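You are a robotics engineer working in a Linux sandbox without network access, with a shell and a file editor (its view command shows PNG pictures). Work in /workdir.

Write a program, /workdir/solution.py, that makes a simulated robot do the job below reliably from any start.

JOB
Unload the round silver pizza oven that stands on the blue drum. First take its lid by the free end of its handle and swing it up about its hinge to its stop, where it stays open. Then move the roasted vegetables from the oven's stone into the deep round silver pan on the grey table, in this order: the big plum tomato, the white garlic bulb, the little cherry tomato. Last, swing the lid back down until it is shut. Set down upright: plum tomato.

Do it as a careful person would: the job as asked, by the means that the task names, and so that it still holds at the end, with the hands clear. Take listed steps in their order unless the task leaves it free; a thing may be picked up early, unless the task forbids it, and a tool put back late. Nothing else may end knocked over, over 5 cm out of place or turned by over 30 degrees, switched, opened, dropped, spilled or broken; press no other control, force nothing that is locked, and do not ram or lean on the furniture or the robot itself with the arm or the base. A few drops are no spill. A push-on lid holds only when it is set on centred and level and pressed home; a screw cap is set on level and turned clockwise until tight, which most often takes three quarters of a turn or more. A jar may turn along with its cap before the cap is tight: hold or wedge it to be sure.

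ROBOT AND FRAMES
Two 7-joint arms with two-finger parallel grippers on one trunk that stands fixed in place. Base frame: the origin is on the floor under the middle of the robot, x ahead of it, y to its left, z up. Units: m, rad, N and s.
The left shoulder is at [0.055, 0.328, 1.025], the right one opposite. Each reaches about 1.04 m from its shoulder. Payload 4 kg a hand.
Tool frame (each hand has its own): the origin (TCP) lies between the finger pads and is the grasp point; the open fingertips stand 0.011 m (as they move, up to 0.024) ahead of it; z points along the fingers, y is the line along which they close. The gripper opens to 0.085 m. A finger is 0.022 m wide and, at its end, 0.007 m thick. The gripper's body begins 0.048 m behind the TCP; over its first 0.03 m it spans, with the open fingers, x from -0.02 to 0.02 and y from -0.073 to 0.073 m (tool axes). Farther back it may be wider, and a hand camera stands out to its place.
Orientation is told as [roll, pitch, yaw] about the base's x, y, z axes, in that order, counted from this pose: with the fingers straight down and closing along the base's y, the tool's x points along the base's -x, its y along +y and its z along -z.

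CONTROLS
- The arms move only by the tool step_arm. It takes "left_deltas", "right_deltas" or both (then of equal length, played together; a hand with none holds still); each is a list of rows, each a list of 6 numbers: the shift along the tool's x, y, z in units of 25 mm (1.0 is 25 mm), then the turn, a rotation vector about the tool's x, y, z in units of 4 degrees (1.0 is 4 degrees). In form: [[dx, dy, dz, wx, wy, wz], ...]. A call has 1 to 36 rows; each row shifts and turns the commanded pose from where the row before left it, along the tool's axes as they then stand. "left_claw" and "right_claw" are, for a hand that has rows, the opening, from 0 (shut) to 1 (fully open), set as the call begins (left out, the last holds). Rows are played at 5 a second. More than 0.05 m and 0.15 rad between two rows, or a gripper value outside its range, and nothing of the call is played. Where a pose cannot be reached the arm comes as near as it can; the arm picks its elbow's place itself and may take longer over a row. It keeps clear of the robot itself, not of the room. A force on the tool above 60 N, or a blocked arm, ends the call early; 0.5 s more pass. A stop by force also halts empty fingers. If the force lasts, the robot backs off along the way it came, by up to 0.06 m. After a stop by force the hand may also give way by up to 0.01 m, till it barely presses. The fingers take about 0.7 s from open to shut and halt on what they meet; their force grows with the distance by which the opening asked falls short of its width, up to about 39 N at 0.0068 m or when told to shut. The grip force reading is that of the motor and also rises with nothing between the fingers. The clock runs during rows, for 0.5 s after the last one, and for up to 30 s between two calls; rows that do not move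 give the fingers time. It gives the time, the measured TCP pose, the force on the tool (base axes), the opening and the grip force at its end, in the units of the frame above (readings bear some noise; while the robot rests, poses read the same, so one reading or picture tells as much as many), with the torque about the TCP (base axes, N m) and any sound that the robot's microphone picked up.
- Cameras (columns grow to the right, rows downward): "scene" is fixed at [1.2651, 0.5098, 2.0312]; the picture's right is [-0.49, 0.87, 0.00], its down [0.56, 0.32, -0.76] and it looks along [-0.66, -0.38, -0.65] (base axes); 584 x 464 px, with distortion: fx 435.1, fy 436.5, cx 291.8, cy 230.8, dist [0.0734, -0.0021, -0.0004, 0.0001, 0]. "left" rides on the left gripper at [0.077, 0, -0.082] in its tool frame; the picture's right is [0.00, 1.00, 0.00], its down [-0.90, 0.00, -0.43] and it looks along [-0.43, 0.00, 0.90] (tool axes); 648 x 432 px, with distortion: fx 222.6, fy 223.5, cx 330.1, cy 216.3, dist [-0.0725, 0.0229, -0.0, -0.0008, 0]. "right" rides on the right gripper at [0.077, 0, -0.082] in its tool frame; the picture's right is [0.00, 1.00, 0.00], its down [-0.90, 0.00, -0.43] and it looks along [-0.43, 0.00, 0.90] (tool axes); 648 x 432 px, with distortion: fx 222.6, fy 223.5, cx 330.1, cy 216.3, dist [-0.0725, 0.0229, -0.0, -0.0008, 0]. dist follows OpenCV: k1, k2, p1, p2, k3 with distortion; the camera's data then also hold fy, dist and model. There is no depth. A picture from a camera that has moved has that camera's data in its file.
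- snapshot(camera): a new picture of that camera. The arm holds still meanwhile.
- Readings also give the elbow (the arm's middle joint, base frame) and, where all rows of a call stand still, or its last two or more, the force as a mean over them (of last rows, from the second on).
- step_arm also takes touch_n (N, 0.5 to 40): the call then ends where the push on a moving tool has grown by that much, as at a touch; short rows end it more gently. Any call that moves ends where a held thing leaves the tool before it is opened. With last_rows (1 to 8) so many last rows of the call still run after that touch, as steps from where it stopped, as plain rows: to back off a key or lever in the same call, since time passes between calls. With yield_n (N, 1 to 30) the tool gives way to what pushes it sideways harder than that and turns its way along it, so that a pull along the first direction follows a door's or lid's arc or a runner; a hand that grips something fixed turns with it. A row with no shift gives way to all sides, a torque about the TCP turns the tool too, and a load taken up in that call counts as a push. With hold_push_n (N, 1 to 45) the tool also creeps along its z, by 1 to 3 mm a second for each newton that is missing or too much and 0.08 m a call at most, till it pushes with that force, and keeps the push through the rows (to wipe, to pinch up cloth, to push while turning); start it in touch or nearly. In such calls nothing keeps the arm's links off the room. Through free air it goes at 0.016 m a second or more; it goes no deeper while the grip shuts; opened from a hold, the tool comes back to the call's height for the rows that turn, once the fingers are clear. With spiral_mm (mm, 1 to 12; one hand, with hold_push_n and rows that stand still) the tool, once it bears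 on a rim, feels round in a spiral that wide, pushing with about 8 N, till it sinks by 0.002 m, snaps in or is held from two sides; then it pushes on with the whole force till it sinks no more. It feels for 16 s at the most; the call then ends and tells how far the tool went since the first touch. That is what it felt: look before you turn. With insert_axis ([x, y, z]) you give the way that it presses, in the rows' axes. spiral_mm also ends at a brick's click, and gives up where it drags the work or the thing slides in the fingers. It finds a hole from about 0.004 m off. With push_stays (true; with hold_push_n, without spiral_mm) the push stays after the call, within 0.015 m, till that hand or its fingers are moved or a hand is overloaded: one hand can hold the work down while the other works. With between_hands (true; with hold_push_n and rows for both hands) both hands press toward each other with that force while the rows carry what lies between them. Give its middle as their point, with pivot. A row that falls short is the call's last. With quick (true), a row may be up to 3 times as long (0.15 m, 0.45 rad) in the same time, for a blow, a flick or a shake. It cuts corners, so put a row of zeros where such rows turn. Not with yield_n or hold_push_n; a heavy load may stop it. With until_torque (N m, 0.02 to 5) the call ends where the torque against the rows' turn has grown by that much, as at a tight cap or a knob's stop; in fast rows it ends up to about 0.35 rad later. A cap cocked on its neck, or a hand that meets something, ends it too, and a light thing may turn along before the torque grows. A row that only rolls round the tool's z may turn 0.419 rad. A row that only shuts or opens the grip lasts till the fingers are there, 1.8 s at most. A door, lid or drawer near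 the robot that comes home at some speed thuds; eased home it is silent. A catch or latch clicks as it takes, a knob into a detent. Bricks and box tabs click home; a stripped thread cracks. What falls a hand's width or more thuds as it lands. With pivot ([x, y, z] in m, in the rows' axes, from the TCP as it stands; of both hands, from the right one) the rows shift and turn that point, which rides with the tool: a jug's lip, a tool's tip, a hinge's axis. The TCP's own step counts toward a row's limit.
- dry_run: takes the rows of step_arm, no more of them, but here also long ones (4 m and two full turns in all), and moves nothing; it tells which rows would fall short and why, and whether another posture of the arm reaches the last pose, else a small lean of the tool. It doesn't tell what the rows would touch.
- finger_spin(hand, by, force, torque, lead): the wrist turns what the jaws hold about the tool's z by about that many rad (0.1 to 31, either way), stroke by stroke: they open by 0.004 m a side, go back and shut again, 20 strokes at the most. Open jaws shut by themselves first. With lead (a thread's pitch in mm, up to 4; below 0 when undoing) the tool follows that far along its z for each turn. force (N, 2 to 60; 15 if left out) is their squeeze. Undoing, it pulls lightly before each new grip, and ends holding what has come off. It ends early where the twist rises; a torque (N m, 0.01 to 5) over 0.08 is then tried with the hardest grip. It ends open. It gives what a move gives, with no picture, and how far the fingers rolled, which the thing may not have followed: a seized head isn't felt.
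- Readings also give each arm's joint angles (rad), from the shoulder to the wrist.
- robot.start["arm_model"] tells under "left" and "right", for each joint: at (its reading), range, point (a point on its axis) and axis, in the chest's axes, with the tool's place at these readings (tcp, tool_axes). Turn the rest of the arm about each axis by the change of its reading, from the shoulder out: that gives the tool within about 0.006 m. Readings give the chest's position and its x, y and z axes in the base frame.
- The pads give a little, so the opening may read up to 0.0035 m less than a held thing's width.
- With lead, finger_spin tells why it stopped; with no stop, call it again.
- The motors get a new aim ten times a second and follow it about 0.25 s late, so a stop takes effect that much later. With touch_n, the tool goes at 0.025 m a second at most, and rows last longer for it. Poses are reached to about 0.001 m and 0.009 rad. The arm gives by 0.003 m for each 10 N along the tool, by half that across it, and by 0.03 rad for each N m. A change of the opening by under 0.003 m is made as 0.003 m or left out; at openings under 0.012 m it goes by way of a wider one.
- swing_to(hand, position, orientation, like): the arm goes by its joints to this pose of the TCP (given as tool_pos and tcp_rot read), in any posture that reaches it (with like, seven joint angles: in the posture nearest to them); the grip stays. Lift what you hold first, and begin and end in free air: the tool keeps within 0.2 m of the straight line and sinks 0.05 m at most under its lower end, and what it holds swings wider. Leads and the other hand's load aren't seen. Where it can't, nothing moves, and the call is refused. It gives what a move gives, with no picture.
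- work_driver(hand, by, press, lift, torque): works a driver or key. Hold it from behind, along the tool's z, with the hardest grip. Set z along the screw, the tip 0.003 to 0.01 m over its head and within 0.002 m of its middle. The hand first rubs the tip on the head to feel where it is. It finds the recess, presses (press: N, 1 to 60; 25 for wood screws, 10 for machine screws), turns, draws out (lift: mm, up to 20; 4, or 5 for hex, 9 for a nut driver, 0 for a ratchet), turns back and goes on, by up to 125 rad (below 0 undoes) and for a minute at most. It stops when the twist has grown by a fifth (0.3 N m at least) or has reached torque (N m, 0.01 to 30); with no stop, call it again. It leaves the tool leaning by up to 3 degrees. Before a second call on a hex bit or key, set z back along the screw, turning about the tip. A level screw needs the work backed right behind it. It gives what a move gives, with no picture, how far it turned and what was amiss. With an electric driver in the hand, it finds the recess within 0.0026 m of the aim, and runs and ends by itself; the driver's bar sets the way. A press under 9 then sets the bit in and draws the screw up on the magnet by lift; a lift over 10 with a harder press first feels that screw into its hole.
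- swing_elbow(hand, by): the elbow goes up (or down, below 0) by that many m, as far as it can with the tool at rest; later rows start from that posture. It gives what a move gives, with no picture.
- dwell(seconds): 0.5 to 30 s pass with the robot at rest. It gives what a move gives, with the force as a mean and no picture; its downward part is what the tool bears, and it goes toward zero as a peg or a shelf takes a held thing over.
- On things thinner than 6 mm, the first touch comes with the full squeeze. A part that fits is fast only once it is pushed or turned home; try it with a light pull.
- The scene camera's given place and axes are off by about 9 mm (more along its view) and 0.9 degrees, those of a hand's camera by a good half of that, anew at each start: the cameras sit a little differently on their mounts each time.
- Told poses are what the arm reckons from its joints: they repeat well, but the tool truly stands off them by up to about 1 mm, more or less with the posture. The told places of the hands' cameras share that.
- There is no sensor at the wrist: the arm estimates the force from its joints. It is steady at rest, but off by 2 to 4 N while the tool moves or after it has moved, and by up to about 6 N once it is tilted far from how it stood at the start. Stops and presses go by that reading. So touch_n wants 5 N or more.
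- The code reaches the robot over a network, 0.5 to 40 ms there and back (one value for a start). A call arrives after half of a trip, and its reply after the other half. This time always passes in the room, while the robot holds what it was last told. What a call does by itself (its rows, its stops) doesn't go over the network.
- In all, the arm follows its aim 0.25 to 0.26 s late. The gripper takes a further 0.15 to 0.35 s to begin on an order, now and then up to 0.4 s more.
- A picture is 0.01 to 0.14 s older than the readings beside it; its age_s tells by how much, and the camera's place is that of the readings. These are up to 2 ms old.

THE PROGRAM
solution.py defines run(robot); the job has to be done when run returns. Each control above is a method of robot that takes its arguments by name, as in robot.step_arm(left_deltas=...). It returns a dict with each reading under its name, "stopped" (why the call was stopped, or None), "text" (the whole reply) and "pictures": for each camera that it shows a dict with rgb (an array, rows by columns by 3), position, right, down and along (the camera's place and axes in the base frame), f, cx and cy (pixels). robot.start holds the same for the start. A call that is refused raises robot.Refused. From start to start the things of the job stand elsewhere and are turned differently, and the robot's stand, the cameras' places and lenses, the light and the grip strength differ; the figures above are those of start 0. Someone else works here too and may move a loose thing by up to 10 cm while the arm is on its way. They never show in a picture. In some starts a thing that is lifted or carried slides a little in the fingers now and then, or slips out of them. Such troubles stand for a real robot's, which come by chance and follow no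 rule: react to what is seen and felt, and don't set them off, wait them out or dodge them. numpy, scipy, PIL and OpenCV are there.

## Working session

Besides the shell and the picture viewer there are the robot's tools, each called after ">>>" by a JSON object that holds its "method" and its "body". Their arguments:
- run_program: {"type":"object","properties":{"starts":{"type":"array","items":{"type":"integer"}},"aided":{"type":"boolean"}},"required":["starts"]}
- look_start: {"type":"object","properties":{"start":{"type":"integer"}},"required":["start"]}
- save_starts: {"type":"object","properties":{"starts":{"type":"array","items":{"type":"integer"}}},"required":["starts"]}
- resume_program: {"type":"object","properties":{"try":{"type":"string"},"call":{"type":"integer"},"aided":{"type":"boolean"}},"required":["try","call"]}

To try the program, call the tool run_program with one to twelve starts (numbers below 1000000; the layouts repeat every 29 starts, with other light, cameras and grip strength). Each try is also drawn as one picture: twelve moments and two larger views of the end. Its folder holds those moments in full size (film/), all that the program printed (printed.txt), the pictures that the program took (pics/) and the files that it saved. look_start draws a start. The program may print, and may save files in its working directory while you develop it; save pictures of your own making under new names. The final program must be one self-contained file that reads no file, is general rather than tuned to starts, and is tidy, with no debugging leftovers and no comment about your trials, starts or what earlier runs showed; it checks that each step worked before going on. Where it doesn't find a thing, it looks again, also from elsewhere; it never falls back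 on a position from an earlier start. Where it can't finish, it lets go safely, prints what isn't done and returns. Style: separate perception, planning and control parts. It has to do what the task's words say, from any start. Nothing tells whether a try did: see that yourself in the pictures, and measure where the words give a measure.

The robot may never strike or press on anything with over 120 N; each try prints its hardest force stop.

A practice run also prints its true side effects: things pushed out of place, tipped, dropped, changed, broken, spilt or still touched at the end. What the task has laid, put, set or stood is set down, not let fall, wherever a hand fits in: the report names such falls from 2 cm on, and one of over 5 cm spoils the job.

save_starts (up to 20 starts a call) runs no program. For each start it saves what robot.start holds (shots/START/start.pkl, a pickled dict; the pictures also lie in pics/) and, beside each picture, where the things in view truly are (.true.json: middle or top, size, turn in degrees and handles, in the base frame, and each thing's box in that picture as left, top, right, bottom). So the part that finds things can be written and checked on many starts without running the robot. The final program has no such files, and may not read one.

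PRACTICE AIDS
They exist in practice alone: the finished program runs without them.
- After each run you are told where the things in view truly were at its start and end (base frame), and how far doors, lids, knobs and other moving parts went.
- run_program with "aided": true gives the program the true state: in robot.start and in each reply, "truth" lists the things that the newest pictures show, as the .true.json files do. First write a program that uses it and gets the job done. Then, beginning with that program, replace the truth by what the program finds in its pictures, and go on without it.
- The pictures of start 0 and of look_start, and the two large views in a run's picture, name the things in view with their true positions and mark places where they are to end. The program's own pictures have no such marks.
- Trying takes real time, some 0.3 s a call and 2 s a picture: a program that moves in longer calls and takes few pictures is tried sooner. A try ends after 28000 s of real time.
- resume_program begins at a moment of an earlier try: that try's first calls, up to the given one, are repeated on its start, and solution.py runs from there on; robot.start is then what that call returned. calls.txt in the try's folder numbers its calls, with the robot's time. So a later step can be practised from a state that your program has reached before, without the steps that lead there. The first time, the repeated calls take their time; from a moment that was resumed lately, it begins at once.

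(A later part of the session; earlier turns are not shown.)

```bash
cd /workdir; ls dev runs; cat dev/build.sh; cat dev/p1_model.py
```

```text
dev:
aid.py
aid_truth.py
ba.py
build.sh
cam.py
e1.py
e2.py
e3.py
e4.py
efit.py
g0.py
kin.py
mont.py
p1_model.py
p2_percep.py
p3_plan.py
p4_ctrl.py
plan0.py
room.py
sol.py
t.py
t2.py
t3.py
t4.py
tt.py
xlib.py

runs:
003_start0
004_start0
005_start0
007_start0
008_start0
009_start0
010_start0
011_start0
012_start0
013_start0
014_start0
cd /workdir; cat dev/p1_model.py dev/p2_percep.py $(ls dev/p3_plan.py dev/p4_ctrl.py 2>/dev/null) > dev/sol.py
"""Unload the pizza oven: open its lid, move three vegetables to the pan, shut the lid.

The file has four parts: the shapes of the things, perception, planning and control.
Lengths are in metres and angles in radians; poses are in the robot's base frame.
"""
import copy
from dataclasses import dataclass, field, replace
from functools import reduce

import cv2
import numpy as np
from scipy.optimize import least_squares
from scipy.spatial.transform import Rotation

# ======================================================================================
# Shapes of the things
# ======================================================================================

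UP = np.array([0.0, 0.0, 1.0])

# The oven, in its own frame: origin on the floor under its axis, x to its front, z up.
HINGE = np.array([-0.269, 0.0, 1.073])
LID_STOP = np.radians(58.0)
LID_RADIUS, LID_FOOT = 0.252, 1.089
LID_SHOULDER_RADIUS, LID_SHOULDER_HEIGHT, LID_ROUNDING = 0.206, 1.173, 0.046
LID_TOP = LID_SHOULDER_HEIGHT + LID_ROUNDING
LID_RIM_RADIUS, LID_RIM_HEIGHT = 0.268, 1.075
LID_VENTS = np.array([[-0.112, -0.115, LID_TOP], [-0.150, -0.048, LID_TOP], [-0.167, 0.027, LID_TOP]])
HANDLE_ROOT = np.array([0.2787, -0.136, 1.0405])
HANDLE_END = np.array([0.3604, -0.136, 1.020])
HANDLE_RADIUS = 0.0135
BODY_RADIUS = 0.226
LABEL_HEIGHT, LABEL_HALF_HEIGHT, LABEL_HALF_ANGLE = 0.935, 0.034, 0.312
STONE_RADIUS, STONE_HEIGHT = 0.205, 1.044
FLANGE_INNER, FLANGE_OUTER, FLANGE_HEIGHT = 0.221, 0.246, 1.068
DRUM_RADIUS, DRUM_HEIGHT = 0.30, 0.88

PAN_RADIUS, PAN_RIM_HEIGHT, PAN_FLOOR = 0.178, 0.936, 0.908
TABLE_HEIGHT = 0.905

# The furniture round the oven as keep-out shapes, in a frame that has the oven's origin and
# runs along the walls. Boxes are (low corner, high corner), posts are (x, y, radius, top).
ROOM_TURN = np.radians(-127.0)
ROOM_BOXES = np.array([
    [[-0.17, 0.27, 0.0], [0.35, 1.10, TABLE_HEIGHT]],    # grey table
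    [[-0.11, 0.67, 0.0], [0.19, 1.09, 1.24]],            # slicer
    [[0.35, -0.50, 0.0], [0.575, 1.60, 1.05]],           # counter
    [[0.36, 0.21, 0.0], [0.50, 0.95, 1.095]],            # flat things on the counter
    [[0.495, 0.585, 0.0], [0.565, 0.815, 1.117]],        # roll of bags
    [[0.36, 0.95, 0.0], [0.62, 1.60, 1.25]],             # tub and crate
    [[-3.0, -1.00, 0.0], [3.0, -0.43, 3.0]],             # wall
    [[0.35, -0.50, 0.0], [0.55, -0.41, 3.0]],            # post in the wall
    [[-3.0, -0.50, 0.0], [-1.05, 0.35, 1.45]],           # bench along the wall
])
ROOM_POSTS = np.array([
    [0.468, -0.147, 0.095, 1.29], [0.435, 0.130, 0.05, 1.315],      # tub, stacked jars
    [0.515, 0.300, 0.05, 1.305], [0.510, 0.245, 0.025, 1.28],       # thermos and its handle
    [0.451, 0.386, 0.04, 1.16], [0.0, 0.0, DRUM_RADIUS, DRUM_HEIGHT],   # tin, drum
])
PAN_ZONE = np.array([[-0.30, 0.21, 0.0], [0.33, 0.73, 0.965]])      # holds the pan and its load

# The robot's own trunk, in the base frame.
TRUNK_BOXES = np.array([
    [[-0.12, -0.44, 0.0], [0.15, 0.44, 0.80]],           # plate under the arms
    [[-0.08, -0.04, 0.0], [0.0, 0.04, 1.50]],            # mast
    [[-0.11, -0.09, 1.46], [0.05, 0.09, 1.60]],          # head
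    [[-2.00, -2.00, 0.0], [-0.40, 2.00, 3.00]],          # the unseen space behind it
])


@dataclass(frozen=True)
class Kind:
    """A kind of vegetable; its body is close to an ellipsoid that rests on its foot."""
    name: str
    red: bool
    radius: float
    waist: float        # height of the widest part above the foot
    height: float       # with the stem
    upright: bool = False

    @property
    def opening(self):
        """The opening with which the fingers come to it."""
        return min(2 * self.radius + 0.03, 0.085)


PLUM = Kind("plum tomato", True, 0.0245, 0.024, 0.053, upright=True)
GARLIC = Kind("garlic bulb", False, 0.028, 0.017, 0.051)
CHERRY = Kind("cherry tomato", True, 0.015, 0.0135, 0.033)
VEGETABLES = (PLUM, GARLIC, CHERRY)


def unit(v):
    v = np.asarray(v, float)
    return v / np.maximum(np.linalg.norm(v, axis=-1, keepdims=True), 1e-12)


def turn(axis, angle):
    """Rotation matrix (or a stack of them) about an axis."""
    vector = unit(axis) * np.asarray(angle, float)[..., None]
    return Rotation.from_rotvec(vector.reshape(-1, 3)).as_matrix().reshape(vector.shape + (3,))


def frame(z, y):
    """Axes (as columns) with the given z and a y as near as may be to the given one."""
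    z = unit(z)
    y = unit(y - z * np.sum(y * z, axis=-1, keepdims=True))
    return np.stack([np.cross(y, z), y, z], axis=-1)


def heading(angle):
    angle = np.asarray(angle, float)
    return np.stack([np.cos(angle), np.sin(angle), np.zeros_like(angle)], axis=-1)


def level(point, height):
    """The point(s) moved to a height."""
    point = np.asarray(point, float)
    return np.concatenate([point[..., :2], np.full(point.shape[:-1] + (1,), height)], axis=-1)


def flat_distance(a, b):
    return np.linalg.norm(np.asarray(a)[..., :2] - np.asarray(b)[..., :2], axis=-1)


class Oven:
    """Where the oven stands and which way it faces."""

    def __init__(self, x, y, yaw):
        self.place = np.array([x, y, yaw], float)
        self.centre = np.array([x, y, 0.0])
        self.axes = turn(UP, yaw)
        self.front = self.axes[:, 0]
        self.hinge_axis = -self.axes[:, 1]
        self.hinge = self.point(HINGE)

    def point(self, local):
        return self.centre + np.asarray(local) @ self.axes.T

    def swung(self, points, angle):
        """Where points of the shut lid go when it is raised by the angle."""
        return self.hinge + (points - self.hinge) @ turn(self.hinge_axis, angle).T

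    def lid_point(self, local, angle):
        return self.swung(self.point(local), angle)

    def lid_angle(self, point, local):
        """The lid's angle that brings its point `local` nearest to `point`."""
        now, shut = point - self.hinge, local - HINGE
        return np.arctan2(now[2], now @ self.front) - np.arctan2(shut[2], shut[0])



@dataclass
class Vegetable:
    """A vegetable with the middle of its body and, where it was seen, the way its stem points."""
    kind: Kind
    centre: np.ndarray
    stem: np.ndarray = None

    def lean(self):
        return 0.0 if self.stem is None else np.arccos(np.clip(self.stem[2], -1.0, 1.0))

    def righting(self, most=np.radians(100.0)):
        """The turn towards upright, for a kind that has to stand so."""
        if not self.kind.upright or self.lean() < np.radians(8.0):
            return np.eye(3)
        return turn(np.cross(self.stem, UP), min(self.lean(), most))
```

```bash
cd /workdir; cat dev/p2_percep.py
```

```text
# ======================================================================================
# Perception
# ======================================================================================

# The hand camera as designed, and straight edges of one open finger (mm), in the tool frame.
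# Walking along an edge, the picture is brighter on the right.
CAMERA_PLACE = np.array([0.077, 0.0, -0.082])
CAMERA_AXES = frame([-0.4305, 0.0, 0.9026], np.array([-1.0, 0.0, 0.0]))
FINGER_EDGES = 0.001 * np.array([
    [-10.8, 42.6, 7.3, -10.8, 42.4, -25.2], [7.2, 42.3, 9.4, -6.1, 42.5, 10.1],
    [11.7, 43.5, -26.6, 11.3, 43.7, 5.7], [11.5, 48.7, -4.9, 11.5, 48.7, -26.4],
    [9.1, 44.9, 9.0, 9.2, 42.7, 9.0], [7.3, 55.6, -24.1, 7.0, 55.9, -4.2],
    [10.9, 47.9, -27.4, 10.9, 44.4, -27.2], [9.0, 64.2, -35.0, 8.8, 58.7, -32.8],
    [12.0, 72.3, -50.8, 13.7, 71.8, -41.3], [11.1, 73.6, -37.5, 11.2, 71.5, -35.6],
    [11.0, 14.6, -49.6, 11.0, 8.7, -49.5]]).reshape(-1, 2, 3)
FINGER_OUTLINE = 0.001 * np.array([
    [13, 41, 12], [13, 52, 12], [9, 60, -4], [9, 62, -25], [13, 78, -34], [13, 78, -58],
    [-12, 22, -58], [-12, 40, -30], [-12, 40, 12]])
FULL_GAP = 0.085


class View:
    """A picture with its camera. `axes` has the columns right, down and along."""

    def __init__(self, picture, gap=None):
        self.rgb = np.asarray(picture["rgb"])
        self.size = np.array(self.rgb.shape[1::-1])
        self.position = np.array(picture["position"], float)
        self.axes = Rotation.from_matrix(
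            np.column_stack([picture[k] for k in ("right", "down", "along")])).as_matrix()
        self.focal = np.array([picture["f"], picture.get("fy", picture["f"])])
        self.middle = np.array([picture["cx"], picture["cy"]])
        self.distortion = np.array(picture.get("dist", np.zeros(5)), float)
        self.gap = gap
        self.tone = np.sqrt(self.rgb.astype(np.float32) + 4.0)
        self.smooth = cv2.GaussianBlur(self.tone, (0, 0), 0.8)
        self.hidden = np.zeros(self.rgb.shape[:2], np.uint8)

    def placed(self, position, axes):
        other = copy.copy(self)
        other.position, other.axes = position, axes
        return other

    def corrected(self, mount):
        """The view with its camera shifted and turned by `mount`, in the camera's own axes."""
        return self.placed(self.position + self.axes @ mount[:3],
                           self.axes @ Rotation.from_rotvec(mount[3:]).as_matrix())

    def on_hand(self, mount):
        """The corrected view of a hand camera, with the fingers marked as hiding the scene."""
        view = self.corrected(mount)
        view.hidden = np.zeros_like(self.hidden)
        inside = self.placed(CAMERA_PLACE, CAMERA_AXES).corrected(mount)
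        closing = FULL_GAP - min(self.gap, FULL_GAP)
        drawn_in = np.array([0.0, -closing / 2, 0.013 * np.sqrt(closing / FULL_GAP)])
        for side in (1, -1):
            outline = inside.project((FINGER_OUTLINE + drawn_in) * [1, side, 1])
            cv2.fillPoly(view.hidden, [outline.round().astype(np.int32)], 1)
        view.hidden[int(inside.project(np.array([0.013, 0.0, -0.048]))[1]):] = 1
        return view

    def depth(self, points):
        return (points - self.position) @ self.axes[:, 2]

    def project(self, points):
        local = (points - self.position) @ self.axes
        flat = np.clip(local[..., :2] / np.maximum(local[..., 2:], 1e-3), -3.0, 3.0)
        x, y = flat[..., 0], flat[..., 1]
        r2 = x * x + y * y
        k1, k2, p1, p2, k3 = self.distortion
        gain = 1 + r2 * (k1 + r2 * (k2 + r2 * k3))
        bent = np.stack([x * gain + 2 * p1 * x * y + p2 * (r2 + 2 * x * x),
                         y * gain + 2 * p2 * x * y + p1 * (r2 + 2 * y * y)], axis=-1)
        return bent * self.focal + self.middle

    def rays(self, pixels):
        pixels = np.asarray(pixels, float)
        flat = cv2.undistortPointsIter(
            ((pixels - self.middle) / self.focal).reshape(-1, 1, 2), np.eye(3), self.distortion,
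            None, None, (cv2.TERM_CRITERIA_COUNT, 20, 0)).reshape(pixels.shape)
        return unit(flat @ self.axes[:, :2].T + self.axes[:, 2])

    def at_height(self, pixels, height):
        rays = self.rays(pixels)
        return self.position + rays * (height - self.position[2]) / rays[..., 2:]

    def shows(self, points, margin=3):
        pixels = self.project(points)
        inside = np.all((pixels > margin) & (pixels < self.size - 1 - margin), axis=-1)
        return inside & (self.depth(points) > 0.03) & (pick(self.hidden, pixels) == 0)


def pick(image, pixels):
    """The values of the nearest pixels."""
    columns = np.clip(pixels[..., 0] + 0.5, 0, image.shape[1] - 1).astype(int)
    rows = np.clip(pixels[..., 1] + 0.5, 0, image.shape[0] - 1).astype(int)
    return image[rows, columns]


def sample(image, pixels):
    """Interpolated values at a two-dimensional array of pixels."""
    return cv2.remap(image, pixels.astype(np.float32), None, cv2.INTER_LINEAR,
                     borderMode=cv2.BORDER_REPLICATE)


def normals_of(pixels):
    """Unit normals, to the right of the way, of curves given as pixels along axis -2."""
    way = unit(np.gradient(pixels, axis=-2))
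    return np.stack([-way[..., 1], way[..., 0]], axis=-1)


def edge_field(view, blur):
    """Per pixel, the edge's strength (0 to 1) times the cosine and sine of twice its angle."""
    tone = cv2.GaussianBlur(view.tone, (0, 0), blur)
    gx, gy = cv2.Scharr(tone, cv2.CV_32F, 1, 0) / 32, cv2.Scharr(tone, cv2.CV_32F, 0, 1) / 32
    double = np.stack([(gx * gx - gy * gy).sum(-1), (2 * gx * gy).sum(-1)], axis=-1)
    return double / (np.linalg.norm(double, axis=-1, keepdims=True) + (0.3 / blur) ** 2)


def edge_votes(view, edges, curves):
    """How well each point of the curves lies along an edge (-1 to 1), and which are in view."""
    pixels = view.project(curves)
    normal, edge = normals_of(pixels), pick(edges, pixels)
    vote = (edge[..., 0] * (normal[..., 0] ** 2 - normal[..., 1] ** 2)
            + edge[..., 1] * 2 * normal[..., 0] * normal[..., 1])
    shown = view.shows(curves)
    return np.where(vote > 0, vote ** 3, vote / 3) * shown, shown


def nearest_edges(view, pixels, normals, reach, signed):
    """For each pixel the offset along its normal to the likeliest edge, and that edge's contrast."""
    offsets = np.arange(-reach - 1.0, reach + 1.01, 0.25)
    line = sample(view.smooth, pixels[:, None] + offsets[:, None] * normals[:, None])
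    step = line[:, 6:] - line[:, :-6]
    contrast = step.sum(-1) / np.sqrt(3) if signed else np.linalg.norm(step, axis=-1)
    before, here, after = contrast[:, :-2], contrast[:, 1:-1], contrast[:, 2:]
    peak = here * ((here >= before) & (here > after))
    offsets = offsets[4:-4]
    best = np.argmax(np.minimum(peak, 2.0) * np.exp(-(offsets / reach) ** 2), axis=1)
    rows = np.arange(len(best))
    bend = np.minimum(before + after - 2 * here, -1e-6)[rows, best]
    return offsets[best] + 0.125 * (before - after)[rows, best] / bend, peak[rows, best]


def fit_edges(model, guess, spread, reaches, signed=False):
    """Adjust parameters until the model's curves lie on the pictures' edges.

    model(parameters) gives a list of (view, curve); `spread` is how far each parameter may be
    off its guess. Returns the parameters and, per curve, the counts (on an edge, in view).
    """
    guess, spread = np.asarray(guess, float), np.asarray(spread, float)
    best = guess.copy()
    for reach in reaches:
        matches, shown = [], []
        for view, curve in model(best):
            pixels = view.project(curve)
            normals = normals_of(pixels)
            offset, contrast = nearest_edges(view, pixels, normals, reach, signed)
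            shown.append(view.shows(curve))
            good = shown[-1] & (contrast > 0.25)
            matches.append((good, (pixels + offset[:, None] * normals)[good], normals[good]))

        def misses(parameters):
            return [np.sum((view.project(curve[good]) - edge) * normals, axis=1)
                    for (view, curve), (good, edge, normals) in zip(model(parameters), matches)]

        def residuals(parameters):
            miss = np.concatenate(misses(parameters)) / (reach / 4)
            return np.concatenate([np.sign(miss) * np.sqrt(np.log1p(miss ** 2)),
                                   (parameters - guess) / spread])

        best = least_squares(residuals, best, x_scale=spread, max_nfev=15).x
    return best, np.array([(np.sum(np.abs(miss) < 1.0), np.sum(seen))
                           for miss, seen in zip(misses(best), shown)])


def support(counts, least=1):
    """The share of the points in view that lie on an edge."""
    found, shown = counts.sum(axis=0)
    return found / max(shown, least)


# ---- outlines of the things, as a camera at `eye` sees them ----

def circle(centre, radius, height, count=120, start=0.0, sweep=2 * np.pi):
    angles = np.asarray(start)[..., None] + np.asarray(sweep)[..., None] * np.arange(count) / count
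    return level(centre, height)[..., None, :] + radius * heading(angles)


def near_arc(centre, radius, height, eye, count):
    """The part of a circle on an upright cylinder that faces the camera."""
    way = eye - centre
    half = 0.9 * np.arccos(np.clip(radius / flat_distance(eye, centre), 0.0, 0.9))
    return circle(centre, radius, height, count, np.arctan2(way[..., 1], way[..., 0]) - half, 2 * half)


def dome_outline(centre, eye, count):
    """Where the rounded shoulder of the shut lid stands against what is behind it."""
    way = eye - centre
    distance = np.maximum(flat_distance(eye, centre), 1e-3)[..., None]
    rise = eye[2] - LID_SHOULDER_HEIGHT
    side = np.arccos(np.minimum(LID_RADIUS / distance, 1.0))
    over = rise > LID_ROUNDING
    share = np.linspace(0.0, 1.0, count)
    around = side + share * (2 * np.pi - 2 * side) if over else (2 * share - 1) * side
    out = distance * np.cos(around) - LID_SHOULDER_RADIUS
    lean = np.arccos(np.minimum(LID_ROUNDING / np.hypot(out, rise), 1.0))
    slope = np.arctan2(rise, out) + (-lean if over else lean)
    radial = heading(np.arctan2(way[..., 1], way[..., 0])[..., None] + around)
    return (level(centre, LID_SHOULDER_HEIGHT)[..., None, :]
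            + (LID_SHOULDER_RADIUS + LID_ROUNDING * np.cos(slope))[..., None] * radial
            + LID_ROUNDING * np.sin(slope)[..., None] * UP)


def cylinder_outline(start, end, radius, eye, count=24):
    """The two sides and the two end rims of a cylinder."""
    axis = unit(end - start)
    off = eye - start - axis * ((eye - start) @ axis)
    towards = unit(off)
    across = np.cross(axis, towards)
    side = np.arccos(min(radius / max(np.linalg.norm(off), 1e-6), 1.0))
    curves = [np.linspace(start, end, count) + radius * (np.cos(side) * towards + sign * np.sin(side) * across)
              for sign in (1, -1)]
    for point, outward in ((start, -axis), (end, axis)):
        sweep = np.pi if (eye - point) @ outward > 0 else side
        angles = np.linspace(-sweep, sweep, count)[:, None] * 0.92
        curves.append(point + radius * (np.cos(angles) * towards + np.sin(angles) * across))
    return curves


def handle_outline(oven, angle, eye):
    return cylinder_outline(oven.lid_point(HANDLE_ROOT, angle), oven.lid_point(HANDLE_END, angle),
                            HANDLE_RADIUS, eye)


def label_outline(oven, scale=1.0):
    around = np.linspace(0.0, 2 * np.pi, 60)
    rise = LABEL_HEIGHT + scale * LABEL_HALF_HEIGHT * np.sin(around)
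    return oven.point(BODY_RADIUS * heading(scale * LABEL_HALF_ANGLE * np.cos(around)) + np.outer(rise, UP))


def shut_lid_outline(centre, eye, count=60):
    return [dome_outline(centre, eye, count),
            near_arc(centre, LID_RIM_RADIUS, LID_RIM_HEIGHT, eye, count // 2)]


# ---- the hand cameras ----

def calibrate_mount(views):
    """How a hand's camera sits on its mount, from the open fingers in its own pictures."""
    views = [view.placed(CAMERA_PLACE, CAMERA_AXES) for view in views]
    share = np.linspace(0.0, 1.0, 12)[:, None]
    finger = FINGER_EDGES[:, :1] + share * (FINGER_EDGES[:, 1:] - FINGER_EDGES[:, :1])
    curves = np.concatenate([finger, finger[:, ::-1] * [1, -1, 1]])
    steps = np.arange(-0.016, 0.0161, 0.0008)
    shifts = np.stack(np.meshgrid(steps, steps, 1.5 * steps[::2]), axis=-1).reshape(-1, 3)
    pixels = views[0].project(curves[:, 1::3] - (shifts @ CAMERA_AXES.T)[:, None, None])
    normals = normals_of(views[0].project(curves))[:, 1::3]
    votes = 0.0
    for view in views:
        grey = cv2.GaussianBlur(view.tone.mean(axis=2), (0, 0), 1.3)
        slope = np.stack(np.gradient(grey)[::-1], axis=-1)
        slope /= np.linalg.norm(slope, axis=-1, keepdims=True) + 0.15
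        votes = votes + np.sum(pick(slope, pixels) * normals, axis=(1, 2, 3))

    def model(mount):
        return [(seen, curve) for seen in (view.corrected(mount) for view in views) for curve in curves]

    guess = np.concatenate([shifts[np.argmax(votes)], np.zeros(3)])
    mount, counts = fit_edges(model, guess, [0.005] * 3 + [0.008] * 3, (3, 2, 1.5), signed=True)
    return mount, support(counts)


# ---- the oven ----

def colour_maps(view):
    """Per pixel, from 0 to 1: how far from grey, how blue and how red."""
    r, g, b = np.moveaxis(cv2.GaussianBlur(view.rgb, (0, 0), 1.2).astype(np.float32) + 6, -1, 0)
    most, least = np.maximum(np.maximum(r, g), b), np.minimum(np.minimum(r, g), b)
    return (np.clip(4 * (1 - least / most) - 1, 0, 1), np.clip(2 * np.log(b / r) - 0.6, 0, 1),
            np.clip(2.5 * np.log(r / np.maximum(g, b)) - 1, 0, 1))


def best_places(places, scores, apart, count):
    """The best-scoring places that lie apart from each other."""
    scores, chosen = scores.copy(), []
    while len(chosen) < count and np.isfinite(scores.max()):
        index = np.argmax(scores)
        chosen.append((places[index], scores[index]))
        scores[flat_distance(places, places[index]) < apart] = -np.inf
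    return chosen


def floor_grid(middle, reach, step):
    steps = np.arange(-reach, reach + step / 2, step)
    return level(middle, 0.0) + level(np.stack(np.meshgrid(steps, steps), axis=-1).reshape(-1, 2), 0.0)


def lid_scores(view, centres, blur):
    """How much the picture looks like the shut lid over the blue drum, for each centre."""
    edges = edge_field(view, blur)
    coloured, blue, _ = colour_maps(view)
    votes, shown = (np.concatenate(parts, axis=-1) for parts in zip(*(
        edge_votes(view, edges, curve) for curve in shut_lid_outline(centres, view.position))))
    top = np.concatenate([circle(centres, radius, LID_TOP, 12) for radius in (0.06, 0.12, 0.17)], axis=-2)
    rough = np.linalg.norm(edge_field(view, 3.0), axis=-1)
    drum = near_arc(centres, 0.285, 0.82, view.position, 12)

    def mean(image, points):
        seen = view.shows(points)
        return np.sum(pick(image, view.project(points)) * seen, axis=-1) / (seen.sum(axis=-1) + 4)

    return (votes.sum(axis=-1) / (0.6 * shown.sum(axis=-1) + 0.4 * shown.shape[-1])
            - 0.5 * mean(coloured + 0.5 * rough, top) + 0.15 * mean(blue, drum))


def facing_scores(view, centre, yaws):
    """How well the handle, the vents and the red label fit, for each way the oven may face."""
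    grey = view.smooth.mean(axis=2)
    edges = edge_field(view, 1.2)
    _, _, red = colour_maps(view)
    pixel_size = np.linalg.norm(view.position - level(centre, LID_TOP)) / view.focal[0]
    width = 2 * int(0.02 / pixel_size) + 3
    spots = cv2.dilate(np.clip((cv2.morphologyEx(grey, cv2.MORPH_BLACKHAT, np.ones((width, width))) - 0.8) / 2,
                               0, 1), np.ones((width // 2, width // 2)))
    scores = np.zeros(len(yaws))
    for index, yaw in enumerate(yaws):
        oven = Oven(centre[0], centre[1], yaw)
        vents, label = oven.point(LID_VENTS), label_outline(oven, 0.75)
        if view.position[2] > LID_TOP + 0.1:
            scores[index] += np.sum(pick(spots, view.project(vents)) * view.shows(vents)) / 3
        if (view.position - centre) @ oven.front > BODY_RADIUS:
            scores[index] += np.mean(pick(red, view.project(label)) * view.shows(label))
        sleeve = np.array(handle_outline(oven, 0.0, view.position))
        slack = floor_grid(np.zeros(3), 0.008, 0.004)[:, None, None]
        votes, _ = edge_votes(view, edges, sleeve + slack)
        bright = np.median(pick(grey, view.project(sleeve[:2].mean(axis=0) + slack[:, 0])), axis=1) / np.median(grey)
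        scores[index] += 1.5 * np.max(np.prod(np.clip(votes[:, :2].mean(axis=2) + 0.1, 0, 1), axis=1) ** 0.5
                                      * (0.6 + 0.4 * votes[:, 3].mean(axis=1)) * np.clip(bright, 0, 1.2) ** 2 / 1.44)
    return scores


def spot_oven(view):
    """Likely places of the shut oven in one picture, as (score, oven), the best first."""
    centres = floor_grid(np.array([0.3, 0.0, 0.0]), 1.2, 0.012)
    centres = centres[(flat_distance(centres, np.zeros(3)) > 0.45) & (flat_distance(centres, np.zeros(3)) < 1.4)]
    centres = centres[view.shows(level(centres, LID_TOP), margin=-150)]
    if not len(centres):
        return []
    yaws, found = np.radians(np.arange(0.0, 360.0, 1.5)), []
    for centre, _ in best_places(centres, lid_scores(view, centres, 2.0), 0.1, 3):
        near = floor_grid(centre, 0.015, 0.003)
        centre, score = best_places(near, lid_scores(view, near, 1.2), 0.0, 1)[0]
        facing = facing_scores(view, centre, yaws)
        for way, fits in best_places(heading(yaws), facing, 0.3, 2):
            found.append((score + 0.3 * fits, Oven(centre[0], centre[1], np.arctan2(way[1], way[0]))))
    return sorted(found, key=lambda entry: -entry[0])
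```

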